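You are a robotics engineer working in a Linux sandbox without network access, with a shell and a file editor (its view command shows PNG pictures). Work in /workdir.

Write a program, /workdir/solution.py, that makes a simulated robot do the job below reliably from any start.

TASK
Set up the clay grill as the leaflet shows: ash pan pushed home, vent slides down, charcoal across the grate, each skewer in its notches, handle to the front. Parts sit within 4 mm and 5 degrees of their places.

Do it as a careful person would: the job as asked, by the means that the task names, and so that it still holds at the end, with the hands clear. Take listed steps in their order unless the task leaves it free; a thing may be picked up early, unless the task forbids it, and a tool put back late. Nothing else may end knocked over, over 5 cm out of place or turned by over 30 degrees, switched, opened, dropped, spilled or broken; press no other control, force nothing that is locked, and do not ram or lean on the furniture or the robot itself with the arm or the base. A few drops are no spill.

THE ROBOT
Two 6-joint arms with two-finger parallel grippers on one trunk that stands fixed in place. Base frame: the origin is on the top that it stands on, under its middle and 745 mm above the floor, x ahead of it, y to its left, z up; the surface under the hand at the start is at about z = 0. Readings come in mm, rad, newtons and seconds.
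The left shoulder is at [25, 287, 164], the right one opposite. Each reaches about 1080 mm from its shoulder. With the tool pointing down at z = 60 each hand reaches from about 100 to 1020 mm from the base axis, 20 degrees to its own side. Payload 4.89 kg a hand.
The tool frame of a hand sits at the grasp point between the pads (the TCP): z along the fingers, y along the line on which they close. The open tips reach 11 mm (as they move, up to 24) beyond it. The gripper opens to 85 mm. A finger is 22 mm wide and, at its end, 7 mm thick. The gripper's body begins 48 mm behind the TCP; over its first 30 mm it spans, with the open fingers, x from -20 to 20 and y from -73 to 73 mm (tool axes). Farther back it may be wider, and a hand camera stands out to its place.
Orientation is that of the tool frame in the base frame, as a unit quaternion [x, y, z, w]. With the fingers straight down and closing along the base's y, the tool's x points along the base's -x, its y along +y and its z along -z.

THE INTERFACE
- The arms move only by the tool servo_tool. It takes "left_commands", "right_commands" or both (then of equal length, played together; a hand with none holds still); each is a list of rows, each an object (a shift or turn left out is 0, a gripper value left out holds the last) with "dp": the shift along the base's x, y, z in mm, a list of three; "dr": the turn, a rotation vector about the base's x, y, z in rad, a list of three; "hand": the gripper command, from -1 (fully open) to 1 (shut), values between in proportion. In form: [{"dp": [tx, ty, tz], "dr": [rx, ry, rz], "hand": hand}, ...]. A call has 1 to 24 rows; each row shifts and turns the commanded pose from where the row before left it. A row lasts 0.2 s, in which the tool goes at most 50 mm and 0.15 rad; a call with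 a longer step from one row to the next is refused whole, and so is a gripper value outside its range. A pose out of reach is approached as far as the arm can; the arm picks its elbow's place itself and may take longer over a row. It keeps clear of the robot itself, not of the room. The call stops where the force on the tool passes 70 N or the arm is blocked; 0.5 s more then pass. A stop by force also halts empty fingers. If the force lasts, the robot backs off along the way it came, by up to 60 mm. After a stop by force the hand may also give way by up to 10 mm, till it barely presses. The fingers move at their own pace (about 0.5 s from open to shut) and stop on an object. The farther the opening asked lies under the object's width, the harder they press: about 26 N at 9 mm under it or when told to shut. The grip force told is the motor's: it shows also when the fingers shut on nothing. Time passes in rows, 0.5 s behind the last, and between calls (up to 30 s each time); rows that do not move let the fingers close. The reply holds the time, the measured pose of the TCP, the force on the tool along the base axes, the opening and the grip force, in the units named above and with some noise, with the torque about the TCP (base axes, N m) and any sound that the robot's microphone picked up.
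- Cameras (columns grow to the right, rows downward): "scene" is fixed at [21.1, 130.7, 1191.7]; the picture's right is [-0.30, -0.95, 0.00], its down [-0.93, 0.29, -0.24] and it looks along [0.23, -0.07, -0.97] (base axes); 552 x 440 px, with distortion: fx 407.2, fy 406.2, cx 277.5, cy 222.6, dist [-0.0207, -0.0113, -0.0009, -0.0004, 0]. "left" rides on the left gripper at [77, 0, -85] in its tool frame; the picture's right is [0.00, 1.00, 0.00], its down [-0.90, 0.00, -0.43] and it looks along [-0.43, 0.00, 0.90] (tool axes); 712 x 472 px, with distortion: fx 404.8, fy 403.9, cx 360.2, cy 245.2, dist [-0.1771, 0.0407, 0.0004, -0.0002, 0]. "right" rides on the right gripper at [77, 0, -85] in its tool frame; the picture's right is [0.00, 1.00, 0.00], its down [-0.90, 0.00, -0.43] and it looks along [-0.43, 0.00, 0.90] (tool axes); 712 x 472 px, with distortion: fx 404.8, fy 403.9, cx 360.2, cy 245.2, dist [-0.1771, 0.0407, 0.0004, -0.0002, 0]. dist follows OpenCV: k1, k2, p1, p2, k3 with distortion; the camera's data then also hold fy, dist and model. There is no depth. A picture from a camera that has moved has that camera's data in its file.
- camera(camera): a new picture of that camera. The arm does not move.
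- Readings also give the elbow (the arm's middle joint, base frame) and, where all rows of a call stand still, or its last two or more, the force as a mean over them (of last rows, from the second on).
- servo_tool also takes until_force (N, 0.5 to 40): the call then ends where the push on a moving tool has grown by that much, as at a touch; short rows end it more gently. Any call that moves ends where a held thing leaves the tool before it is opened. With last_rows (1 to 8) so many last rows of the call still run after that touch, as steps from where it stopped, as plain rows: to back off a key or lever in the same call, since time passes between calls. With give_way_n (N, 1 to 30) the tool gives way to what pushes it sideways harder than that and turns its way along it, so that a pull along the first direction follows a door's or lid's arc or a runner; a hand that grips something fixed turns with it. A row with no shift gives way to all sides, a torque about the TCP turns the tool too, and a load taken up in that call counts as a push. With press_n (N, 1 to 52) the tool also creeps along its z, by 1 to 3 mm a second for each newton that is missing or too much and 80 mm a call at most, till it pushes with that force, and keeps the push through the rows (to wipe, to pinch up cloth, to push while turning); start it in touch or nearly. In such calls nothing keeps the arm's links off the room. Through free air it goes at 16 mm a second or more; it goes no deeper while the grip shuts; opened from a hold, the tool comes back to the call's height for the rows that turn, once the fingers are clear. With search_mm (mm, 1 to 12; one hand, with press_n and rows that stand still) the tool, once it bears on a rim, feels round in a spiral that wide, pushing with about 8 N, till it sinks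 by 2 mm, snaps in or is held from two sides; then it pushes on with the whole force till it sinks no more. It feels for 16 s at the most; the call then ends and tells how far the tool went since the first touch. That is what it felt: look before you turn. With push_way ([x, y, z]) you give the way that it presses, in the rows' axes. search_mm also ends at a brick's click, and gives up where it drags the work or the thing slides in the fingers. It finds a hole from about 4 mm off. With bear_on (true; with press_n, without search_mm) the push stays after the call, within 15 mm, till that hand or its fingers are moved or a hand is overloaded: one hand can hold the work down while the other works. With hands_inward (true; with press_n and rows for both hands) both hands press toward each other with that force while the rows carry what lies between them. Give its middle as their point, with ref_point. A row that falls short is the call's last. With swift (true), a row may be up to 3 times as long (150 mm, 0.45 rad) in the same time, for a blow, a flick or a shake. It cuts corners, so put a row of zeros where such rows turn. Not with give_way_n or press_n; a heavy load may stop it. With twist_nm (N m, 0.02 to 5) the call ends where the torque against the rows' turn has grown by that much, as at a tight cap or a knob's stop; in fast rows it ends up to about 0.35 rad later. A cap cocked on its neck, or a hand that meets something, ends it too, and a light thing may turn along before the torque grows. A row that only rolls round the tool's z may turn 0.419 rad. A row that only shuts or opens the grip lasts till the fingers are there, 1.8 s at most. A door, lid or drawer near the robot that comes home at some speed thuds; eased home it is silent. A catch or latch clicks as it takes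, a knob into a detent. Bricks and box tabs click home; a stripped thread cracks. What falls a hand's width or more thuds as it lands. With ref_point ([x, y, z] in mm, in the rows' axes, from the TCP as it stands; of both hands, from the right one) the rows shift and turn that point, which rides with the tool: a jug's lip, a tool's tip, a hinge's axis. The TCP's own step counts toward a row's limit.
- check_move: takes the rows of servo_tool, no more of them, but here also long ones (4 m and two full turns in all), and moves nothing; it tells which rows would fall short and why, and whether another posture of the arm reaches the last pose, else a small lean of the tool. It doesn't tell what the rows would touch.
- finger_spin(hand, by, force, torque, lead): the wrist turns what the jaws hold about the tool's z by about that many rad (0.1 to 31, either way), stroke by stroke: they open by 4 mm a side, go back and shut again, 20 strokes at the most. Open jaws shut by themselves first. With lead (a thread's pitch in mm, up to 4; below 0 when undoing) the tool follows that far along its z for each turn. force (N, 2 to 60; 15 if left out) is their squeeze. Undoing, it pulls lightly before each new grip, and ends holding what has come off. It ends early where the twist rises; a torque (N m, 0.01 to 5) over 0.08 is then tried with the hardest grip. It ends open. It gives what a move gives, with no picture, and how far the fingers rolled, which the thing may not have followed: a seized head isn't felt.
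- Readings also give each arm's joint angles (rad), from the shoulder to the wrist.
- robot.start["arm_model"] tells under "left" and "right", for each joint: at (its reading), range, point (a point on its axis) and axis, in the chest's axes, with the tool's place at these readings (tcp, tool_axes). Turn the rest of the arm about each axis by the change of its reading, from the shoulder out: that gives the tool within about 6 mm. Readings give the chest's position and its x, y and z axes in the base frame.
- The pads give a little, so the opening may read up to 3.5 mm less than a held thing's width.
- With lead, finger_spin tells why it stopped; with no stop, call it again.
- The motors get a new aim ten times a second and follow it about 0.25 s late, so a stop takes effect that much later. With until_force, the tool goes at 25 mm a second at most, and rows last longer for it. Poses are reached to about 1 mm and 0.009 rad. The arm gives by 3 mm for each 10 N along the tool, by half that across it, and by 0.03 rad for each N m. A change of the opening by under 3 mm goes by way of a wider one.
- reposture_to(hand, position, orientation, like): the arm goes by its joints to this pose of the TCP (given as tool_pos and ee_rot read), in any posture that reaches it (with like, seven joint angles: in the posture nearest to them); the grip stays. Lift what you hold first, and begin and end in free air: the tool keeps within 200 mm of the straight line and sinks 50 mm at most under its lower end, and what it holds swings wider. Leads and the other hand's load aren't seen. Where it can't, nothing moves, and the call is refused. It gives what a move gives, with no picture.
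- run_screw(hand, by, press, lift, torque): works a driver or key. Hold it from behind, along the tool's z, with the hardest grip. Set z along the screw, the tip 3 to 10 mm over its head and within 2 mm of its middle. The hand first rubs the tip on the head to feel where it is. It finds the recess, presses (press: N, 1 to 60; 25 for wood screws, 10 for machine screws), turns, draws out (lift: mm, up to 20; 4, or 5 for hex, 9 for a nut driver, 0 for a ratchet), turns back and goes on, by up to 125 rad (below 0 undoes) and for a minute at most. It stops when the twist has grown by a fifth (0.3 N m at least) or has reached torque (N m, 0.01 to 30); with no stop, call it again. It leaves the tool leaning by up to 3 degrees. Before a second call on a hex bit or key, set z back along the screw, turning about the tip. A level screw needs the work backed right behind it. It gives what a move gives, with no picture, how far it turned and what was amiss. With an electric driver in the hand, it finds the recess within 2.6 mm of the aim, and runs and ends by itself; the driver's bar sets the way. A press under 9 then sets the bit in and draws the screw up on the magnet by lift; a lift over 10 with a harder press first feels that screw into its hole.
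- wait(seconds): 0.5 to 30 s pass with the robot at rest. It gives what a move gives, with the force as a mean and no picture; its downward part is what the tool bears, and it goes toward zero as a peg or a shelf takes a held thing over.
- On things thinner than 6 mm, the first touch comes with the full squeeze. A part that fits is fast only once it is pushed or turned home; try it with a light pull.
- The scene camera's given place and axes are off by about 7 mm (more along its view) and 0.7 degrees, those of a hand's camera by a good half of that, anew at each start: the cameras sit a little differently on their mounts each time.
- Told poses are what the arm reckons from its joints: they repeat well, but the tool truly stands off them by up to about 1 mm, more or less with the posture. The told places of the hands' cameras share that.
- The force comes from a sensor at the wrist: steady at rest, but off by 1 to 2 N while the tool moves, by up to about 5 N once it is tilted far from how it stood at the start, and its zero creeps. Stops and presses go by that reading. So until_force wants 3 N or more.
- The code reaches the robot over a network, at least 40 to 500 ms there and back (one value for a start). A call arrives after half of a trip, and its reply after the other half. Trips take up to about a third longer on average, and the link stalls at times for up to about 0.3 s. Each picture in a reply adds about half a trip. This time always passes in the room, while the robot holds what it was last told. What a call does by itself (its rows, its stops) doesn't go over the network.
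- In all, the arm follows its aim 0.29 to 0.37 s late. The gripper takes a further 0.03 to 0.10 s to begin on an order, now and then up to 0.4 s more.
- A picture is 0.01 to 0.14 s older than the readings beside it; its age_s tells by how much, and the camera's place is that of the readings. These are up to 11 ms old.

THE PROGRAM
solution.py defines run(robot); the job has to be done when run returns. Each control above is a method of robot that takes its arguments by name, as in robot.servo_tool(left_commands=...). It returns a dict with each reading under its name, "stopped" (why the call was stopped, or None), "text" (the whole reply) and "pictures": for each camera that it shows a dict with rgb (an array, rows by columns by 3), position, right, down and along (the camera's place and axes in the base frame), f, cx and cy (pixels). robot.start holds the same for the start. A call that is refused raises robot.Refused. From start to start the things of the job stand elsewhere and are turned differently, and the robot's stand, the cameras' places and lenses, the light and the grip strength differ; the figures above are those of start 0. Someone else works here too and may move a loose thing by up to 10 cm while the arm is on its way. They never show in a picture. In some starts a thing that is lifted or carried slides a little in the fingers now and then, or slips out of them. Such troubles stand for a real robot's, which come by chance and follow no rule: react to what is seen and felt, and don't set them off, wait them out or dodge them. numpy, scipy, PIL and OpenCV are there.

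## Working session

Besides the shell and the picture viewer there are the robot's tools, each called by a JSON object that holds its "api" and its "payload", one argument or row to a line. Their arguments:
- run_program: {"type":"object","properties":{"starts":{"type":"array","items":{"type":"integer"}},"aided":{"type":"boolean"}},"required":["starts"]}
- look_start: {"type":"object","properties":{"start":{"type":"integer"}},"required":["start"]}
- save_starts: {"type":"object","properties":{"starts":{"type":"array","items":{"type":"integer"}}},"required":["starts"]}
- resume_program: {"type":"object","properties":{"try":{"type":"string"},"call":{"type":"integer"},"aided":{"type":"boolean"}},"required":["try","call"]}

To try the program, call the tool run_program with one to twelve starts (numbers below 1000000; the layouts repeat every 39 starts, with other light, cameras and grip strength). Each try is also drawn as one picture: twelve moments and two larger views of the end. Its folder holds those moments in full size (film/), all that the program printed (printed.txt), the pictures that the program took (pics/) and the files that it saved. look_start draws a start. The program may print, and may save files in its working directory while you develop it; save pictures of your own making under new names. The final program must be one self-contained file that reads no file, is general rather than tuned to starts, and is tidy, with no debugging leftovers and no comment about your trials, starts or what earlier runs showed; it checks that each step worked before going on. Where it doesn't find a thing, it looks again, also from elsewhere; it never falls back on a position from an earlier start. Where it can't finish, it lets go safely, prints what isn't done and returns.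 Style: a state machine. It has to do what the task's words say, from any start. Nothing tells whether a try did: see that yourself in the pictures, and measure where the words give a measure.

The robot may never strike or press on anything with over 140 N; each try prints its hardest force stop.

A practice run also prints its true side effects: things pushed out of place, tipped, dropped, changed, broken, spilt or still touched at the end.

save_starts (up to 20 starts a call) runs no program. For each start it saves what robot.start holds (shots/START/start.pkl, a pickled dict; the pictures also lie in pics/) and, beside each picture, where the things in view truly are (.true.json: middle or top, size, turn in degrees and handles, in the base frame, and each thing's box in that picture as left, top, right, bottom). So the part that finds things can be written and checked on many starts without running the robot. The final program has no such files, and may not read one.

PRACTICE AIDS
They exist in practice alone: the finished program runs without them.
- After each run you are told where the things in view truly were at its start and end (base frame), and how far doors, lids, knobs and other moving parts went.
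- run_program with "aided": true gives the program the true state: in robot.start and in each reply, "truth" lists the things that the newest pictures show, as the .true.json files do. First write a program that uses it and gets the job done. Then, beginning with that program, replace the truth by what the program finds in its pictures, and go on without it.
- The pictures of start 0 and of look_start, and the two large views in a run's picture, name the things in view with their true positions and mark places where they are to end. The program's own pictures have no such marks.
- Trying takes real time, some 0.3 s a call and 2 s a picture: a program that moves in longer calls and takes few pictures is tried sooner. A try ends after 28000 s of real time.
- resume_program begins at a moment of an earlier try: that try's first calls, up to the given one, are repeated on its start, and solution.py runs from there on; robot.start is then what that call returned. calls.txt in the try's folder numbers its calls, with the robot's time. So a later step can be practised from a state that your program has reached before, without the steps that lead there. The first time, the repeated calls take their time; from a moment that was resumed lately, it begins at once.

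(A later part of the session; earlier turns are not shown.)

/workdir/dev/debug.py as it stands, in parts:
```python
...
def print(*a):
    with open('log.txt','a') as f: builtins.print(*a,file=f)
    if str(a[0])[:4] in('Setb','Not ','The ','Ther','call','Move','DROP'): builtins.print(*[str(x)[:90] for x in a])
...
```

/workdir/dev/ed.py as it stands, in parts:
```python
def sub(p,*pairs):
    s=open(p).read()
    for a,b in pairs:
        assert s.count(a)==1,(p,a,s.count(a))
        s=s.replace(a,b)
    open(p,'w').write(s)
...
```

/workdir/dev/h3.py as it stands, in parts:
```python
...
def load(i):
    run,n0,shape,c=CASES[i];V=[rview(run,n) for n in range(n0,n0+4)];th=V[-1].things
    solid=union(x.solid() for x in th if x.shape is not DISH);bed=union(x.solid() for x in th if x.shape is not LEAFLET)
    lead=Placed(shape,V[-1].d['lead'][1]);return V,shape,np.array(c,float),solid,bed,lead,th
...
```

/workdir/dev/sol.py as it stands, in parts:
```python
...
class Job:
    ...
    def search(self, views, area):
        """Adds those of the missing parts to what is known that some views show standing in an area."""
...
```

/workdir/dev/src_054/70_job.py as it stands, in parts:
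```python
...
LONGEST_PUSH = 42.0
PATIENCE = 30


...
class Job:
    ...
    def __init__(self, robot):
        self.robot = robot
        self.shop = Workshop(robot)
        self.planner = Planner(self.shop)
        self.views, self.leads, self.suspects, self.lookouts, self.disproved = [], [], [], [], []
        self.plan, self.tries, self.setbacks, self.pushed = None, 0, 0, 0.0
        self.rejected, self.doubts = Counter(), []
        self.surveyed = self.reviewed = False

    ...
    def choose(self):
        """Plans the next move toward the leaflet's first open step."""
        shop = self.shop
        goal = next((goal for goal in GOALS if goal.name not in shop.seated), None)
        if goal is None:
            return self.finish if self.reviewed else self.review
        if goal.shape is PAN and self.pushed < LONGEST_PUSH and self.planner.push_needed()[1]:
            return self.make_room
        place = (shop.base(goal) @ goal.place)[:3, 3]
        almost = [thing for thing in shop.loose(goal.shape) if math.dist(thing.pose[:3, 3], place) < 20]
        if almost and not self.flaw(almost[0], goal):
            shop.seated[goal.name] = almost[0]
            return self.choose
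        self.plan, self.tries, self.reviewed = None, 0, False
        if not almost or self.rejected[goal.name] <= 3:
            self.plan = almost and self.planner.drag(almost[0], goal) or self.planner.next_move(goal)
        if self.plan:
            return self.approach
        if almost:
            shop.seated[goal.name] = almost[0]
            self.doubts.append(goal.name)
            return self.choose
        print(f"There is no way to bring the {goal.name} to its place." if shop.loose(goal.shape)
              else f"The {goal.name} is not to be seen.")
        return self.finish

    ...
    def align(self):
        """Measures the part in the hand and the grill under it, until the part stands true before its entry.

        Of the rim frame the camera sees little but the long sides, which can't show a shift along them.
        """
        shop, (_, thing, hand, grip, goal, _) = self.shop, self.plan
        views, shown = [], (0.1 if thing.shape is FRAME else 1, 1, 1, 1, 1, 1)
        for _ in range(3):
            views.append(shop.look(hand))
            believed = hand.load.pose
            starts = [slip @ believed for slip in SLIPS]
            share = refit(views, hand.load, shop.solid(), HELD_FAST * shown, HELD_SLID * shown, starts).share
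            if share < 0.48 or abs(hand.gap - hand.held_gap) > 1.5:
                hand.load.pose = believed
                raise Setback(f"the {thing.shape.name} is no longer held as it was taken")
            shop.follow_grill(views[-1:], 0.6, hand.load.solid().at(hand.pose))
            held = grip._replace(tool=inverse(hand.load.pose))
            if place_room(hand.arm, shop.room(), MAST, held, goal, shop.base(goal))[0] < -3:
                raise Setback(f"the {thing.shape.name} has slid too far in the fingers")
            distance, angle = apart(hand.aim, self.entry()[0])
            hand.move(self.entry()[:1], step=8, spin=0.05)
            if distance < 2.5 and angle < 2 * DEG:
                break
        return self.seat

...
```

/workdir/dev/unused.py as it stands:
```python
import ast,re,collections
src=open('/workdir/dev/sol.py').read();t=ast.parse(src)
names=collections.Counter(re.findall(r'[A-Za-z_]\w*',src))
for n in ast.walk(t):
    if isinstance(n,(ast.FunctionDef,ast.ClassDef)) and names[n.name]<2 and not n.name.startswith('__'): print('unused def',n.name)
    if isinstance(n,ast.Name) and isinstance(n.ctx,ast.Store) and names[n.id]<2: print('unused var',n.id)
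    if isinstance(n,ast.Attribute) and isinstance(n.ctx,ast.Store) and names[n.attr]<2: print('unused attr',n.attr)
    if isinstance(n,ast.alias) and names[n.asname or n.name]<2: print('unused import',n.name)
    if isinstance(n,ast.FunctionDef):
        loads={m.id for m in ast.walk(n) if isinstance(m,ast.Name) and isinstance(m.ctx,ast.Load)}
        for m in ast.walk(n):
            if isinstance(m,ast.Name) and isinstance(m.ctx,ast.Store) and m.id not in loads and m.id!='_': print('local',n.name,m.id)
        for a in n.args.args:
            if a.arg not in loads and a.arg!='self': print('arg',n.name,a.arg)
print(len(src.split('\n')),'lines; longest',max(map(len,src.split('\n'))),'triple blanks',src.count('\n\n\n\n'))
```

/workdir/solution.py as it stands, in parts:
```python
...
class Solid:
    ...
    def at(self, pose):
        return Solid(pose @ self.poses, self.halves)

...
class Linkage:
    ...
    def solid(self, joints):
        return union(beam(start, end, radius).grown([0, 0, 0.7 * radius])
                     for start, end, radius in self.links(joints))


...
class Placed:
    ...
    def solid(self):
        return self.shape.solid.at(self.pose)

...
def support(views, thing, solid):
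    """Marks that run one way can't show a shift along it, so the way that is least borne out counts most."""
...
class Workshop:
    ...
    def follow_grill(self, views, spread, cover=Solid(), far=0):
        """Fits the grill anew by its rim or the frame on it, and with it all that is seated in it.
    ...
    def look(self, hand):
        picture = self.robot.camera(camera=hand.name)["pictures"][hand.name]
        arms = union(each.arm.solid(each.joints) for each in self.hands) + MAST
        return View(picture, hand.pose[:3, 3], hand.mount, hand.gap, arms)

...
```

```bash
cd /workdir && cat dev/debug.py | head -90; ls runs | tail -30; sed -n 1,40p runs/055_start140/log.txt | cut -c1-200
```

```text
# ---- development hooks
import pickle, time as _time
np.set_printoptions(precision=1, suppress=True, linewidth=170)
import builtins
def print(*a):
    with open('log.txt','a') as f: builtins.print(*a,file=f)
    if str(a[0])[:4] in('Setb','Not ','The ','Ther','call','Move','DROP'): builtins.print(*[str(x)[:90] for x in a])
_N={'clay grill':GRILL,'ash pan':PAN,'fire grate':GRATE,'charcoal log':LOG,'rim frame':FRAME,'notched bar':BAR,'vent slide':SLIDE,'dumpling skewer':DUMPLING,'leek skewer':LEEK,'meatball skewer':MEATBALL,'square dish':DISH,'leaflet':LEAFLET}
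_D=dict(job=None,state='',n=0,calls=0,t=0.0,truth=[])
def _true(shape,pose):
    c=moved(pose,np.array(shape.solid.edges()).reshape(-1,3));mid=(np.array(shape.solid.edges()).reshape(-1,3));mid=moved(pose,(mid.min(0)+mid.max(0))/2)
    T=[t for t in _D['truth'] if _N.get(t['name']) is shape]
    if not T: return ''
    t=min(T,key=lambda t:np.linalg.norm(mid-t['centre']))
    dy=(yaw_of(pose)/DEG-t['yaw']+180/len(shape.turns))%(360/len(shape.turns))-180/len(shape.turns)
    return f"vs truth {mid-t['centre']} yaw {dy:.1f} tilt {math.degrees(math.acos(min(1,pose[2,2]))):.1f}/{t['tilt']}"
def _where(r,h):
    j=_D['job']
    try:
        T=shift(*r[h+'_tool_pos']);T[:3,:3]=Rotation.from_quat(r[h+'_ee_rot']).as_matrix()
        d,r2=difference(j.plan.goal.place,inverse(j.shop.base(j.plan.goal))@T@j.plan.hand.load.pose);return f'{d} {r2/DEG}'
    except Exception: return ''
_seen=[]
def _watch():
    j=_D['job'];first=not _seen
    for t in _D['truth']:
        if t['name'] in _N and not any(n==t['name'] and np.linalg.norm(np.subtract(c,t['centre']))<3.5 for n,c in _seen):
            _seen.append((t['name'],t['centre']))
            if sum(n==t['name'] for n,c in _seen)>{'charcoal log':3,'vent slide':2,'notched bar':2}.get(t['name'],1) and not(j.plan and j.plan.thing.shape is _N[t['name']] and _D['state'] in('align','verify')):
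                print('   MOVED',_D['state'],t['name'],t['centre'],t['yaw'],'tilt',t['tilt'])
class _Robot:
    def __init__(s,r): s.r=r;s.start=r.start;s.Refused=r.Refused
    def __getattr__(s,k):
        f=getattr(s.r,k)
        def g(**a):
            r=f(**a);_D['calls']+=1;_D['t']=r.get('time',_D['t'])
            if k=='camera': _D['truth']=r.get('truth') or [];_D['pic']=r['pictures'][a['camera']];_watch()
            elif r.get('stopped') or 'sound' in r['text'].lower():
                h='left' if 'left_commands' in a else 'right'
                print('      stop:',(r.get('stopped') or '').replace('the force on the tool changed by as much as was asked; the commanded pose now lies on the row\'s line, as far along as the tool got','touch'),np.array(r[h+'_wrist_force']),'at',_where(r,h),[l for l in r['text'].split('\n') if 'sound' in l.lower()])
            return r
        return g
_look=Workshop.look
def _look2(shop,hand):
    v=_look(shop,hand);_D['n']+=1;v.n=_D['n']
    pic=dict(_D['pic']);pic['rgb']=cv2.imencode('.png',pic['rgb'])[1]
    idx=lambda t:(t.shape.name,t.pose.copy(),t.held)
    pickle.dump(dict(pic=pic,hand=hand.name,tool=hand.pose,gap=hand.gap,mount=hand.mount.pose,arms=(v.arms.poses,v.arms.halves),truth=_D['truth'],state=_D['state'],
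        joints={h.name:h.joints for h in shop.hands},seated={k:shop.things.index(t) for k,t in shop.seated.items()},lead=_D.get('lead'),things=[idx(t) for t in shop.things+[h.load for h in shop.hands if h.load]]),open(f'v{v.n:03}.pkl','wb'))
    return v
Workshop.look=_look2
_depth=[0]
def _logged(f):
    def g(views,thing,solid,spread,*a):
        before=thing.pose.copy();_depth[0]+=1;s=f(views,thing,solid,spread,*a);_depth[0]-=1
        if not _depth[0] and _D['state'] not in('find_parts','sweep') and not _D.get('quiet') and thing.shape is not PADS:
            d,r=difference(before,thing.pose);P=views[-1].tool@thing.pose if thing.held else thing.pose
            print(f"    fit v{[v.n for v in views]} {thing.shape.name}{' held' if thing.held else ''} s={s.share:.2f} last={np.array(support(views[-1:],thing,solid)).round(2).tolist()} d={d} r={r/DEG}",_true(thing.shape,P))
        return s
    return g
locate=_logged(locate);refit=_logged(refit)
def _wrap(name):
    f=getattr(Job,name)
    def g(job):
        known=[id(t) for t in job.shop.things];_D['state']=name;t0=_time.process_time();r=f(job);p=job.plan
        if name=='choose' and r==job.approach:
            z=p.grip.tool[:3,2];print(f"[{_D['calls']} t={_D['t']:.0f}] PLAN {p.thing.shape.name} at {p.thing.pose[:3,3]} -> {p.goal.name or p.goal.place[:2,3]} {p.hand.name} lean {math.degrees(math.acos(-z[2])):.0f} x {p.grip.tool[:3,0]} open {p.grip.opening} cost {p.cost:.1f} cpu {_time.process_time()-t0:.1f}")
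        if name=='grip': print('    gap',p.hand.gap,p.hand.squeeze)
        if name=='seat' and r==job.release:
            B=job.shop.base(p.goal);d,r2=difference(p.goal.place,inverse(B)@p.hand.pose@p.hand.load.pose);print('    seated off',d,r2/DEG,'squeeze',p.hand.squeeze,'tries',job.tries)
        if name=='seat' and r!=job.release: print('    not seated, try',job.tries)
        if name=='verify' and p.goal.name:
            d,r2=difference(p.goal.place,inverse(job.shop.grill.pose)@p.thing.pose);print('    VERIFY',p.goal.name,d,r2/DEG)
        if name in('inspect','sweep','make_room','review','sight_grill','second_look'): print(f"[{_D['calls']} t={_D['t']:.0f}] {name} up to v{_D['n']}",[f'{t.shape.name} {_true(t.shape,t.pose)}' for t in job.shop.things if id(t) not in known],[s.name for s in job.missing()])
        if name in('find_parts','inspect'): print('   found',[(t.shape.name[:6],*t.pose[:2,3].round().astype(int).tolist(),round(yaw_of(t.pose)/DEG)) for t in job.shop.things if id(t) not in known],f'cpu {_time.process_time()-t0:.1f}')
        return r
    setattr(Job,name,g)
for _n in 'survey find_grill calibrate find_front find_parts inspect sweep make_room sight_grill free_hand choose approach grip drag carry align seat release verify recover let_go review second_look finish'.split():
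    if hasattr(Job,_n): _wrap(_n)
def _quiet(name):
    f=getattr(Job,name)
    def g(*a):
        _D['quiet']=1
        try: return f(*a)
        finally: _D['quiet']=0
    setattr(Job,name,g)
_quiet('hunt');_quiet('search')
_lose=Job.lose
053_start137
054_start1
054_start10
054_start2
054_start3
054_start4
054_start5
054_start6
054_start7
054_start8
054_start9
055_start138
055_start139
055_start140
055_start141
055_start142
055_start143
055_start144
055_start145
055_start146
055_start147
055_start148
055_start149
056_start1
056_start22
056_start29
056_start3
056_start5
056_start8
057_start5
    fit v[1, 2, 3, 4, 5, 6, 7, 8, 9, 10, 11, 12, 13, 14] leaflet s=0.57 last=[0.39, 90.27] d=[-3.8  4.6  0. ] r=[ 0.   0.  -0.5] vs truth [ 1.3  1.6 -0.7] yaw 0.7 tilt 0.0/0
   found [('rim fr', 437, 301, 90), ('ash pa', 283, -3, -94), ('grate', 270, 383, 80), ('log', 281, -143, 123), ('log', 262, -389, 96), ('log', 170, -220, 173), ('notche', 568, 255, 94), ('notche', 63
[32 t=72] PLAN log at [ 281.5 -143.1   17.8] -> [600.  -45.3] right lean 0 x [ 0.  1. -0.] open 63 cost 4.1 cpu 3.9
    fit v[15] log s=0.95 last=[0.95, 55.77] d=[-2.9 -1.8 -0.4] r=[ 0.   0.  -0.3] vs truth [-0.4  0.1 -0.6] yaw -0.4 tilt 0.0/0
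    fit v[15, 16] log s=0.98 last=[0.96, 60.14] d=[-0.2 -0.2  0.5] r=[ 0.  0. -0.] vs truth [-0.6 -0.1 -0.1] yaw -0.4 tilt 0.0/0
    gap 40.8 27.5
      stop: stopped in row 12 (right hand): touch [-1.  -0.3  1.4] at [0.2 0.4 1.8] [ 0.2 -0.1 -0.1] []
    seated off [0.2 0.4 1.8] [ 0.2 -0.1 -0.1] squeeze 27.7 tries 0
   MOVED sight_grill charcoal log [601.0, -44.0, 18.0] 60.0 tilt 0
    fit v[17] grill s=1.00 last=[1.0, 324.32] d=[-0.9 -0.3  1.4] r=[ 0.  0. -0.] vs truth [ 0.1 -0.3  5.3] yaw -0.0 tilt 0.0/0
[54 t=131] sight_grill up to v17 [] []
[54 t=131] PLAN ash pan at [283.   -2.6   0. ] -> ash pan left lean 22 x [-0.   0.9  0.4] open 29.6 cost 4.3 cpu 1.0
    fit v[18] ash pan s=0.98 last=[0.98, 292.44] d=[ 0.6 -0.6 -0. ] r=[ 0.   0.  -0.1] vs truth [ 1.8 -0.2 -0. ] yaw 0.4 tilt 0.0/0
    fit v[18, 19] ash pan s=0.96 last=[0.94, 287.28] d=[-0.   0.1  0.3] r=[ 0.  0. -0.] vs truth [ 1.7 -0.1  0.2] yaw 0.3 tilt 0.0/0
    gap 8.0 27.9
    fit v[20] ash pan held s=0.97 last=[0.97, 301.61] d=[-11.5   0.   25. ] r=[ 0.  -3.9 -0.1] vs truth [ 0.9 -0.7 -0.4] yaw 0.4 tilt 3.6/4
    fit v[20] grill s=0.00 last=[0.0, 0.0] d=[0. 0. 0.] r=[0. 0. 0.] vs truth [ 0.1 -0.3  4. ] yaw -0.0 tilt 0.0/0
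    fit v[20, 21] ash pan held s=0.58 last=[0.15, 292.04] d=[ 0.1 -0.   0.1] r=[-0.  0.  0.] vs truth [ 5.9 -1.  15.8] yaw 0.3 tilt 0.2/14
    fit v[21] grill s=0.00 last=[0.0, 0.0] d=[0. 0. 0.] r=[0. 0. 0.] vs truth [ 0.1 -0.3  4. ] yaw -0.0 tilt 0.0/0
      stop: stopped in row 13 (left hand): touch [ 0.2  0.9 -1.3] at [  -2.4 -106.5    4.8] [ 0.2  0.  -0. ] []
    not seated, try 1
    fit v[22] ash pan held s=0.93 last=[0.93, 411.29] d=[-14.    0.    9.6] r=[  0.2 -13.5   0. ] vs truth [ 1.5 -0.5 -0.2] yaw 0.1 tilt 13.4/13
    fit v[22] grill s=0.00 last=[0.0, 0.0] d=[0. 0. 0.] r=[0. 0. 0.] vs truth [-0.9 -0.3  4. ] yaw -0.0 tilt 0.0/0
Setback: the ash pan has slid too far in the fingers
      stop: stopped in row 14 (left hand): touch [-1.4 -0.2  2.2] at [ 0.9 -0.5  0.2] [ 0.2 -0.2  0. ] []
    seated off [ 0.9 -0.5  0.2] [ 0.2 -0.2  0. ] squeeze 27.9 tries 0
   MOVED sight_grill ash pan [639.0, -365.0, 15.0] 179.0 tilt 0
    fit v[23] grill s=1.00 last=[1.0, 329.04] d=[ 1.7 -0.5  0.4] r=[0.  0.  0.2] vs truth [ 0.9 -0.9  4.4] yaw 0.2 tilt 0.0/0
[91 t=222] sight_grill up to v23 [] []
[91 t=222] PLAN ash pan at [ 640.  -365.3    0. ] -> ash pan right lean 30 x [-0.   0.9  0.5] open 29.6 cost 3.9 cpu 1.2
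    fit v[24] ash pan s=0.98 last=[0.98, 380.71] d=[-0.9 -0.4  0.1] r=[ 0.   0.  -1.2] vs truth [ 0.1 -0.8  0.1] yaw -0.2 tilt 0.0/0
    fit v[24, 25] ash pan s=0.97 last=[0.94, 295.35] d=[-0.1  0.   0.3] r=[ 0.  0. -0.] vs truth [ 0.  -0.7  0.5] yaw -0.2 tilt 0.0/0
    gap 8.0 27.8
    fit v[26] ash pan held s=0.87 last=[0.87, 306.23] d=[ 0.   0.2 -0.8] r=[ 0.1 -0.1  0.1] vs truth [-0.1  0.   0.9] yaw 0.2 tilt 0.1/0
    fit v[26] grill s=0.00 last=[0.0, 0.0] d=[0. 0. 0.] r=[0. 0. 0.] vs truth [ 0.9 -0.9  4. ] yaw 0.2 tilt 0.0/0
      stop: stopped in row 9 (right hand): touch [-1.3  0.2  0.3] at [-0.9 -1.2  0.9] [ 0.1  0.  -0.1] []
    seated off [-0.9 -1.2  0.9] [ 0.1  0.  -0.1] squeeze 27.7 tries 0
    fit v[27, 28] grill s=0.97 last=[0.96, 277.13] d=[-1.   0.6  0.5] r=[0. 0. 0.] vs truth [-0.2 -0.3  4.4] yaw 0.2 tilt 0.0/0
    fit v[27, 28] ash pan s=0.94 last=[0.94, 277.89] d=[-0.3  0.3 -0. ] r=[-0.1 -0.1 -0. ] vs truth [-0.  -0.2 -0. ] yaw 0.1 tilt 0.1/0
    VERIFY ash pan [-0.3 -0.3  1.5] [ 0.1 -0.1 -0. ]
```

```bash
cd /workdir && cat dev/src/50_vision.py
```

```text
# ----------------------------------------------------------------------------------------- seeing

CAMERA_MOUNT = shift(76.7, 0, -84.4) @ turn(Y, -math.asin(0.4302)) @ turn(Z, math.pi / 2)


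class Placed:
    """A thing with its pose: in the base frame or, while a hand holds it, in the tool frame."""

    def __init__(self, shape, pose, held=False):
        self.shape, self.pose, self.held = shape, pose, held

    def solid(self):
        return self.shape.solid.at(self.pose)

    def balls(self):
        return moved_balls(self.pose, self.shape.balls)

    def sunk(self, solid):
        """How deep the thing and a solid reach into each other."""
        near, own = solid.near(self.balls(), 0), self.solid()
        points = np.r_[self.balls()[:, :3], own.poses[:, :3, 3]]
        return -min(near.distance(points).min(), own.distance(near.skin(11.0)).min(initial=0))

    def pivot(self):
        """The frame in which the pose is corrected."""
        return np.eye(4) if self.held else shift(*self.pose[:3, 3])

    def correct(self, step):
        self.pose = self.pivot() @ nudge(step) @ inverse(self.pivot()) @ self.pose


class View:
    """A picture of a hand camera, with what of the robot stood in its way."""

    def __init__(self, picture, position, mount, gap, arms):
        self.rgb = cv2.GaussianBlur(picture["rgb"].astype(np.float32), (0, 0), 0.6)
        self.focus, self.centre = (picture["f"], picture["fy"]), (picture["cx"], picture["cy"])
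        self.bend = picture["dist"][:4]
        axes = Rotation.from_matrix(np.c_[picture["right"], picture["down"], picture["along"]])
        self.tool = shift(*position)
        self.tool[:3, :3] = axes.as_matrix() @ CAMERA_MOUNT[:3, :3].T
        self.mount, self.gap = mount, gap
        self.fingers = (finger_pads(gap) + finger_mounts(gap)).at(self.tool)
        self.arms = arms
        self.colours = None
        streaks = cv2.blur(self.rgb.sum(2), (1, 5))[::3]
        self.grain = 1.5 * float(np.percentile(np.abs(streaks[:, 2:] - streaks[:, :-2]), 30)) + 0.1

    def camera(self):
        return self.tool @ self.mount.pose

    def eye(self):
        return self.camera()[:3, 3]

    def project(self, points):
        """The pixels of points, and which of them lie in the picture."""
        local = moved(inverse(self.camera()), points)
        x, y = local[:, :2].T / np.maximum(local[:, 2], 1.0)
        k1, k2, p1, p2 = self.bend
        square = x * x + y * y
        scale = 1 + k1 * square + k2 * square ** 2
        bent = np.c_[x * scale + 2 * p1 * x * y + p2 * (square + 2 * x * x),
                     y * scale + 2 * p2 * x * y + p1 * (square + 2 * y * y)]
        pixels = bent * self.focus + self.centre
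        size = np.array(self.rgb.shape[1::-1])
        return pixels, (local[:, 2] > 20) & (pixels > 3).all(1) & (pixels < size - 4).all(1)

    def hidden(self, points, solid):
        return (self.fingers.grown(1.5) + self.arms + solid).crossed(self.eye(), points)

    def colour_map(self):
        """Brightness, redness and greenness of each pixel against the table's wood."""
        if self.colours is None:
            level = np.log(self.rgb + 0.04 * np.percentile(self.rgb, 75))
            colours = level @ np.float32([[1 / 3, 1, -0.5], [1 / 3, 0, 1], [1 / 3, -1, -0.5]])
            some = colours[:300:3, ::3].reshape(-1, 3)
            warm = (some[:, 1] > 0.33) & (np.abs(some[:, 2]) < 0.2)
            self.colours = colours - np.median(some[warm] if warm.any() else some, axis=0)
        return self.colours


def sample(image, pixels):
    pixels = pixels.astype(np.float32)
    return cv2.remap(image, pixels[..., 0], pixels[..., 1], cv2.INTER_LINEAR,
                     borderMode=cv2.BORDER_REPLICATE)


def tinted(colours, tint):
    """How far colours are of a tint, from 0 to 1."""
    low, high = np.array(TINTS[tint]).T
    off = np.maximum(low - colours, colours - high) / TINT_BLUR
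    return (1 - off.max(-1)).clip(0, 1).astype(np.float32)


class Chart:
    """The pictures laid onto a level plane, each spot from the camera most nearly above it."""

    def __init__(self, views, area, height, cell, solid):
        (x0, x1), (y0, y1) = area
        self.cell = cell
        self.spots = np.dstack(np.meshgrid(np.arange(x0, x1, cell), np.arange(y0, y1, cell), [height]))
        size, thin = self.spots.shape[:2], max(1, round(7 / cell))
        coarse = self.spots[::thin, ::thin]
        self.colours, best = np.zeros((*size, 3), np.float32), np.zeros(size)
        for view in views:
            rays = coarse - view.eye()
            merit = -rays[..., 2] / np.linalg.norm(rays, axis=2) ** 2
            merit *= view.project(coarse.reshape(-1, 3))[1].reshape(merit.shape)
            merit[merit > 0] *= ~view.hidden(coarse[merit > 0], solid)
            merit = cv2.erode(merit, np.ones((2, 2)), anchor=(0, 0))
            merit = merit.repeat(thin, 0).repeat(thin, 1)[:size[0], :size[1]]
            better = merit > best
            pixels = np.zeros((*size, 2))
            pixels[better] = view.project(self.spots[better])[0]
            self.colours[better] = sample(view.colour_map(), pixels)[better]
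            best[better] = merit[better]
        self.seen = best > 0

    def share(self, tint):
        return np.where(self.seen, tinted(self.colours, tint), np.float32(0.25))

    def matches(self, look, symmetry, count):
        """The best places for a look, as pairs of score and pose."""
        reach = max(np.linalg.norm(np.array(solid.edges())[..., :2], axis=2).max() for *_, solid in look)
        ticks = np.arange(-math.ceil(reach / self.cell + 7), math.ceil(reach / self.cell + 8)) * self.cell
        plane = np.dstack(np.meshgrid(ticks, ticks, [0.0]))
        stencils = []
        for tint, weight, solid in look:
            flat = Solid(solid.poses, solid.halves + 999 * Z)
            distance = flat.distance(plane.reshape(-1, 3)).reshape(plane.shape[:2])
            inside = (0.5 - distance / self.cell).clip(0, 1)
            stencil = inside / inside.sum()
            if tint != "wood":
                around = (distance > 1.5 * self.cell) & (distance < 6 * self.cell)
                stencil -= around / around.sum()
            stencils.append((self.share(tint), (weight * stencil).astype(np.float32)))
        steps = math.ceil(2 * math.pi / symmetry * reach / (2.2 * self.cell))
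        best, yaws = np.full(self.seen.shape, -1, np.float32), np.zeros(self.seen.shape)
        middle = (len(ticks) // 2,) * 2
        for yaw in np.arange(steps) * 2 * math.pi / symmetry / steps:
            spin = cv2.getRotationMatrix2D(middle, -yaw / DEG, 1)
            score = sum(cv2.filter2D(share, -1, cv2.warpAffine(stencil, spin, stencil.shape))
                        for share, stencil in stencils)
            yaws[score > best] = yaw
            best = np.maximum(best, score)
        found = []
        for _ in range(count):
            row, column = np.unravel_index(best.argmax(), best.shape)
            found.append((float(best[row, column]), standing(*self.spots[row, column, :2], yaws[row, column])))
            cv2.circle(best, (int(column), int(row)), round(24 / self.cell), -1, -1)
        return found


class Trace:
    """How strong the picture's edges are across each edge mark of a thing, within a reach."""

    STEP = 0.5

    def __init__(self, view, thing, solid, spread, reach):
        parent = view.tool if thing.held else np.eye(4)
        pose, eye = parent @ thing.pose, view.eye()
        rows = thing.shape.edges_seen(moved(inverse(pose), eye))
        points, ways = moved(pose, rows[:, :3]), rows[:, 3:6] @ pose[:3, :3].T
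        pixels, keep = view.project(points)
        if thing.shape is not PADS:
            keep[keep] = ~view.hidden(points[keep], solid)
        rows, points, ways, pixels = rows[keep], points[keep], ways[keep], pixels[keep]
        along = view.project(points + ways)[0] - pixels
        self.weights = rows[:, 7] * (np.linalg.norm(along, axis=1) * rows[:, 6] / 4).clip(0, 1)
        along = unit(along)
        across = along[:, ::-1] * (-1, 1)
        pull = np.stack([((view.project(points + 0.1 * axis)[0] - pixels) * across).sum(1) / 0.1
                         for axis in (X, Y, Z)], axis=1)
        self.slopes = {}
        for item, frame, sign in ((thing, parent @ thing.pivot(), 1), (view.mount, view.tool @ view.mount.pivot(), -1)):
            moments = np.cross(points - frame[:3, 3], pull)
            self.slopes[item] = sign * np.c_[pull @ frame[:3, :3], moments @ frame[:3, :3]]
        swing = np.linalg.norm(self.slopes[thing] * spread, axis=1).max(initial=0)
        self.reach = math.ceil(min(reach + 2.2 * swing, 90))
        self.pixels, self.across, self.vagueness = pixels, across, 1 + np.abs(rows[:, 8:9]) / 8
        if len(points):
            self.measure(view, along)

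    def measure(self, view, along):
        """An edge counts as far as it stands out of the grain, and a mark as far as it lies in the light."""
        offsets = np.arange(-self.reach - 1.5, self.reach + 1.6, self.STEP)
        line = self.pixels[:, None] + offsets[:, None] * self.across[:, None]
        profile = sum(sample(view.rgb, line + step * along[:, None]) for step in np.linspace(-4.5, 4.5, 7)) / 7
        change = profile[:, 4:] - profile[:, :-4]
        level = uniform_filter1d(profile, 25, axis=1)[:, 2:-2] + 10
        shading = (change * unit(level)).sum(2)
        contrast = np.sqrt(shading ** 2 + 9 * ((change ** 2).sum(2) - shading ** 2).clip(0))
        before, middle, after = contrast[:, :-2], contrast[:, 1:-1], contrast[:, 2:]
        peak = (middle > before) & (middle >= after)
        fine = 0.5 * (before - after) / np.minimum(before - 2 * middle + after, -1e-6)
        self.places = offsets[3:-3] + self.STEP * fine * peak
        faint = np.hypot(0.08 * np.linalg.norm(level[:, 1:-1], axis=2), 2.5 * view.grain)
        self.strength = peak * middle ** 4 / (middle ** 4 + faint ** 4)
        light = profile[:, np.abs(offsets) < 4].mean(2).max(1)
        self.light = light ** 2 / (light ** 2 + (10 * view.grain) ** 2)

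    def scores(self, offsets, blur):
        """The edge strength met by each column of offsets."""
        width = 2 * round(blur / self.STEP) + 1
        table = uniform_filter1d(maximum_filter1d(self.strength, width, axis=1), width, axis=1)
        table[:, [0, -1]] = table.mean(1, keepdims=True)
        columns = ((offsets + self.reach) / self.STEP + 0.5).astype(int).clip(0, table.shape[1] - 1)
        return self.weights @ np.take_along_axis(table, columns, axis=1)

    def nearest(self, offsets, width):
        """For each mark, the way to the likeliest edge and how far it can be trusted.

        Shading makes the outline of a round thing vaguer than an edge.
        """
        misses = self.places - offsets[:, None]
        trust = self.strength * np.exp(-0.5 * (misses / width / self.vagueness) ** 2)
        best = trust.argmax(1)[:, None]
        return (np.take_along_axis(table, best, axis=1)[:, 0] for table in (misses, trust))


def traces(views, thing, solid, spread=0.0, reach=5.0):
    found = [Trace(view, thing, solid, spread, reach) for view in views]
    return [trace for trace in found if trace.weights.sum() > 0.5]


def rough_fit(views, thing, solid, spread):
    """Moves a thing to where most of its edges are met, by a narrowing random search."""
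    found = traces(views, thing, solid, spread)
    if not found:
        return
    random = np.random.default_rng(0)
    total = sum(trace.weights.sum() for trace in found)
    swing = max(trace.reach for trace in found) - 5
    best, scale = np.zeros((1, 6)), 1.1
    while True:
        steps = np.r_[best, best[random.integers(len(best), size=900)] + scale * random.normal(size=(900, 6))]
        steps *= spread > 0
        blur = max(0.7, 0.11 * scale * swing)
        score = sum(trace.scores(trace.slopes[thing] @ (steps * spread).T, blur) for trace in found)
        best = steps[np.argsort(0.004 * (steps ** 2).sum(1) - score / total)[:25]]
        if scale * swing < 1.5:
            break
        scale *= 0.45
    thing.correct(best[0] * spread)


def fine_fit(sights, spreads, widths=(1.6, 1.0)):
    """Adjusts poses and camera mounts, each within its spread, till the edges match."""
    items = list(spreads)
    spread = np.concatenate([spreads[item] for item in items])
    done = np.zeros(len(spread))
    for width in widths:
        found = [trace for sight in sights for trace in traces(*sight, reach=2 + 2 * width)]
        slopes = [np.hstack([trace.slopes.get(item, np.zeros((len(trace.weights), 6))) for item in items])
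                  * spread for trace in found]
        step = np.zeros(len(spread))
        for _ in range(5):
            stiffness, push = np.eye(len(spread)), -(done + step)
            for trace, slope in zip(found, slopes):
                misses, trust = trace.nearest(slope @ step, width)
                weighted = slope.T * trust * trace.weights
                stiffness, push = stiffness + weighted @ slope, push + weighted @ misses
            step += np.linalg.solve(stiffness, push)
        done += step
        for item, part in zip(items, (step * spread).reshape(-1, 6)):
            item.correct(part)


SURE = 0.7


class Support(namedtuple("Support", "share seen")):
    """The share of a thing's edge marks that the pictures bear out, and how many of them are in view."""

    def balance(self):
        """The marks that are borne out less those that are not."""
        return self.seen * (2 * self.share - 1)


def support(views, thing, solid):
    """Marks that run one way can't show a shift along it, so the way that is least borne out counts most."""
    met, shown = np.zeros((2, 3, 3))
    for trace in traces(views, thing, solid):
        _, trust = trace.nearest(np.zeros(len(trace.weights)), 1.3)
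        ways, trust = unit(trace.slopes[thing][:, :3]), (trust / 0.6).clip(0, 1)
        weights = trace.weights * trace.light
        met += ways.T * weights * trust @ ways
        shown += ways.T * weights @ ways
    share = met.trace() / (shown.trace() + 3)
    weakest = eigh(met + 2 * share * np.eye(3), shown + 2 * np.eye(3), eigvals_only=True)[0]
    return Support(0.3 * share + 0.7 * weakest, shown.trace())


def spread_of(sideways, spin, rise=0.0, tilt=0.0):
    return np.array([sideways, sideways, rise, tilt * DEG, tilt * DEG, spin * DEG])


def locate(views, thing, solid, spread):
    """Fits one thing to the pictures and returns its support."""
    rough_fit(views, thing, solid, spread)
    fine_fit([(views, thing, solid)], {thing: spread})
    return support(views, thing, solid)


def make_pads():
    tip, inner = tip_reach(FULL_GAP), FULL_GAP / 2
    lines = [((11, side * y, tip - 34), (11, side * y, tip - 5)) for side in (-1, 1) for y in (inner, inner + 7)]
    lines += [((-7, side * inner, tip), (7, side * inner, tip)) for side in (-1, 1)]
    lines += [((-11, side * inner, tip - 30), (-11, side * inner, tip - 5)) for side in (-1, 1)]
    return Shape("finger pads", finger_pads(FULL_GAP), None, lines, outline=0, spacing=1.5)


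PADS = make_pads()


def best_fit(views, thing, solid, spread, starts):
    """Fits a thing from each of some poses, keeps the best fit and returns its support."""
    fits = []
    for thing.pose in starts:
        fits.append((locate(views, thing, solid, spread), thing.pose))
    best, thing.pose = max(fits, key=lambda fit: fit[0].balance())
    return best


def refit(views, thing, solid, near, far, starts):
    """Fits a thing near where it is believed to be, unless a wider fit from other starts is clearly better."""
    first = locate(views, thing, solid, near)
    if first.share > 0.92 or not starts:
        return first
    rival = Placed(thing.shape, thing.pose, thing.held)
    second = best_fit(views, rival, solid, far, starts)
    if second.share < first.share + 0.1 or second.balance() < first.balance() + 0.14 * max(first.seen, second.seen):
        return first
    thing.pose = rival.pose
    return second


def calibrate_by_pads(views):
    """Corrects the place of a camera on its hand by where it shows the open fingers."""
    pads, spread = Placed(PADS, np.eye(4), held=True), spread_of(2.5, 0, 4)
    best_fit(views[:2], pads, Solid(), spread, [shift(x, y) for x in range(-10, 11, 5) for y in range(-10, 11, 5)])
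    best_fit(views, pads, Solid(), spread, [shift(*pads.pose[:2, 3], z) for z in range(-18, 19, 4)])
    views[0].mount.correct(np.r_[-pads.pose[:3, 3], 0, 0, 0])


def calibrate_by_grill(views, grill):
    """Corrects a camera's mount and the grill's pose together, and returns the grill's support."""
    pads = Placed(PADS, np.eye(4), held=True)
    rough_fit(views, grill, Solid(), spread_of(4, 2))
    spreads = {grill: spread_of(5, 2, 0.3), views[0].mount: spread_of(3, 0.5, 3, 0.5)}
    for widths in ((7, 7, 5, 4), (2.5, 1.6, 1, 1)):
        fine_fit([(views, grill, Solid()), (views[-1:], pads, Solid())], spreads, widths)
    return min(support([view], grill, Solid()).share for view in views[-2:])


def likely_places(views, shape, area, solid, count, level=0.0, least=0.45):
    """Where in an area and on a level the pictures have the look of a shape, as pairs of score and pose."""
    height, cell, patches = shape.look
    symmetry = 2 if shape in SKEWERS else len(shape.turns)
    found = Chart(views, area, level + height, cell, solid).matches(patches, symmetry, count)
    flips = (0, math.pi) if shape in SKEWERS else (0,)
    return [(score, pose @ turn(Z, flip)) for score, pose in found if score > least for flip in flips]


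def find_standing(views, shape, area, solid, count, ground):
    """Up to so many things of a shape that stand in an area beside a solid, the surest first."""
    cell = shape.look[1]
    spread = spread_of(1.3 * cell, 40 * cell / shape.radius + 0.5)
    found = []
    for score, pose in likely_places(views, shape, area, solid, count + 3):
        thing = Placed(shape, pose @ shift(z=ground(pose) + shape.height))
        share = locate(views, thing, solid, spread).share
        if share > SURE:
            found.append((score + 2 * share, thing))
    things = []
    for _, thing in sorted(found, key=lambda pair: -pair[0]):
        if thing.sunk(solid) < 3:
            things.append(thing)
            solid += thing.solid()
    return things[:count]


def settled(shape, pose, bed):
    """The pose in which a thing comes to rest when it is let down onto a solid and tips as far as it can."""
    bed = bed.near(np.array([[*pose[:2, 3], 60, shape.radius + 80]]), 0)
    for _ in range(8):
        points = moved(pose, shape.skin[:, :3])
        middle = points.mean(0)
        plane = np.c_[np.ones(len(points)), (points - middle)[:, :2]]
        rise, *slope = linprog(X, -plane, points[:, 2] - bed.heights(points),
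                               bounds=[(None, None), (-0.25, 0.25), (-0.25, 0.25)]).x
        pose = shift(*middle + rise * Z) @ turn(np.arctan([slope[1], -slope[0], 0]), 1) @ shift(*-middle) @ pose
        if math.hypot(*slope) < 0.02:
            break
    return pose


def tumbles(views, shape, area, solid):
    """Random poses where a part that topples easily may lie; the slimmer it is, the more it turns about an axis."""
    look, count = {SLIDE: (STEEL_LUMP, 600), BAR: (BAR, 100)}.get(shape, (None, 0))
    seeds = likely_places(views, look, area, solid, 3, 0, 0.3) if look else []
    random = np.random.default_rng(0)
    middle = shape.balls[:, :3].mean(0)
    squares = (shape.balls[:, :3] - middle) ** 2
    spins = 1600 / (squares.sum(1, keepdims=True) - squares).max(0)
    for score, seed in seeds:
        for _ in range(round(count * score ** 4 / sum(other ** 4 for other, _ in seeds))):
            pose = shift(*random.normal(0, 6, 3)) @ seed @ shift(*middle)
            for axis in np.argsort(spins):
                pose = pose @ turn(np.eye(3)[axis], random.normal(0, spins[axis]))
            yield pose @ shift(*-middle)


def fits_from(views, shape, starts, solid, obstacle):
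    """The fits of a shape from some rough poses that are borne out and clear of an obstacle, each with its merit."""
    spin = min(9, 400 / shape.radius)
    for start in starts:
        thing = Placed(shape, start)
        for scale in (1, 0.65, 0.65):
            fit = locate(views, thing, solid, scale * spread_of(5, spin, 2.7, spin / 2))
            if fit.share < 0.45:
                break
        if fit.share > SURE and fit.balance() > 15 and thing.sunk(obstacle) < 3.5:
            thing.pose = max((thing.pose @ roll for roll in shape.rolls), key=lambda pose: pose[2, 2])
            yield fit.balance(), thing


def at_rest(thing, bed):
    distance, angle = apart(thing.pose, settled(thing.shape, thing.pose, bed))
    return distance < 4 and angle < 10 * DEG


def front_shown(views, pose):
    """Whether the grill's side toward -y of a pose bears the red seal; None where none shows it."""
    seal = moved(pose, [SEAL + (x, 0, z) for x in (-3, 0, 3) for z in (-3, 0, 3)])
    shares = []
    for view in views:
        pixels, inside = view.project(seal)
        facing = unit(view.eye() - seal[4]) @ -pose[:3, 1]
        if facing > 0.22 and inside.all() and not view.hidden(seal, Solid()).any():
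            shares.append(tinted(sample(view.colour_map(), pixels[None]), "red").mean())
    return bool(max(shares) > 0.4) if shares else None


def station(eye, target, heading):
    """The tool pose with the camera at an eye, looking at a target, its fingers on one side."""
    along = unit(np.subtract(target, eye))
    right = unit(np.cross([math.cos(heading), math.sin(heading), 0], along))
    camera = shift(*eye)
    camera[:3, :3] = np.c_[right, np.cross(along, right), along]
    return camera @ inverse(CAMERA_MOUNT)
```

```bash
cd /workdir && python3 - <<'E'
import glob,re,collections
H=collections.Counter()
for f in sorted(glob.glob('runs/0[3-5]*/log.txt')):
    r=int(f[5:8])
    if r not in (31,32,33,35,38,39,46,50,51,52,53,55): continue
    n=0;mx=0
    for l in open(f):
        if '] PLAN' in l: n+=1; mx=max(mx,n)
        if 'VERIFY' in l: n=0
    H[mx]+=1
    if mx>=5: print(f,mx)
print(sorted(H.items()))
E
```

```text
runs/038_start47/log.txt 6
runs/038_start48/log.txt 6
runs/038_start49/log.txt 80
runs/038_start80/log.txt 36
runs/055_start148/log.txt 5
[(0, 1), (1, 22), (2, 54), (3, 16), (4, 5), (5, 1), (6, 2), (36, 1), (80, 1)]
```

```bash
cd /workdir && python3 - <<'E'
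import glob,re,collections
n=0
for f in sorted(glob.glob('runs/0[3-5]*/log.txt')):
    r=int(f[5:8])
    if r not in (39,46,50,51,52,53,55): continue
    for l in open(f):
        m=re.search(r'fit v\[(\d+(, \d+)+)\] (.*) held s=([\d.]+) last=\[([\d.]+), ([\d.]+)\]',l)
        if m:
            n+=1
            if float(m[5])<float(m[4])-0.12: print(f,l.strip()[:170])
print(n)
E
```

```text
runs/039_start86/log.txt fit v[17, 18] ash pan held s=0.56 last=[0.13, 400.64] d=[-0.2 -0.  -0.1] r=[-0.   0.3  0. ] vs truth [ 5.2 -1.  15.5] yaw 0.3 tilt 0.3/13
runs/039_start86/log.txt fit v[19, 20] ash pan held s=0.54 last=[0.08, 389.64] d=[ 0.1 -0.   0. ] r=[ 0.  -0.1 -0. ] vs truth [ 4.5 -0.5 15.5] yaw 0.7 tilt 0.1/13
runs/046_start98/log.txt fit v[17, 18, 19] ash pan held s=0.44 last=[0.15, 318.68] d=[-0.1  0.  -0. ] r=[-0.   0.1  0. ] vs truth [ 4.7  0.9 15.4] yaw -0.2 tilt 0.2/13
runs/055_start140/log.txt fit v[20, 21] ash pan held s=0.58 last=[0.15, 292.04] d=[ 0.1 -0.   0.1] r=[-0.  0.  0.] vs truth [ 5.9 -1.  15.8] yaw 0.3 tilt 0.2/14
107
```

```bash
cd /workdir/dev && python3 - <<'E'
from ed import sub
sub('src/70_job.py',
('PATIENCE = 30\n','MOST_MOVES, PATIENCE = 10, 30\n'),
('self.rejected, self.doubts = Counter(), []','self.moves, self.rejected, self.doubts = Counter(), Counter(), []'),
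('''        if not almost or self.rejected[goal.name] <= 3:
''','''        self.moves[goal.name] += 1
        if self.moves[goal.name] <= MOST_MOVES and not (almost and self.rejected[goal.name] > 3):
'''),
('''            views.append(shop.look(hand))
            believed = hand.load.pose
''','''            view, believed = shop.look(hand), hand.load.pose
            has_slid = support([view], hand.load, shop.solid()).share < 0.45
            views = [view] if has_slid else views + [view]
'''),
('''            shop.follow_grill(views[-1:], 0.6, hand.load.solid().at(hand.pose))''','''            shop.follow_grill([view], 0.6, hand.load.solid().at(hand.pose))'''),
)
E
cd /workdir && dev/build.sh && awk 'length>120' solution.py | head; cd dev && python3 unused.py; cd .. && diff dev/src/70_job.py dev/src_054/70_job.py; wc solution.py
```

```text
local twist_of x
local twist_of y
2290 lines; longest 120 triple blanks 0
17c17
< MOST_MOVES, PATIENCE = 10, 30
---
> PATIENCE = 30
33c33
<         self.moves, self.rejected, self.doubts = Counter(), Counter(), []
---
>         self.rejected, self.doubts = Counter(), []
247,248c247
<         self.moves[goal.name] += 1
<         if self.moves[goal.name] <= MOST_MOVES and not (almost and self.rejected[goal.name] > 3):
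---
>         if not almost or self.rejected[goal.name] <= 3:
376,378c375,376
<             view, believed = shop.look(hand), hand.load.pose
<             has_slid = support([view], hand.load, shop.solid()).share < 0.45
<             views = [view] if has_slid else views + [view]
---
>             views.append(shop.look(hand))
>             believed = hand.load.pose
384c382
<             shop.follow_grill([view], 0.6, hand.load.solid().at(hand.pose))
---
>             shop.follow_grill(views[-1:], 0.6, hand.load.solid().at(hand.pose))
  2289  13865 109799 solution.py
```

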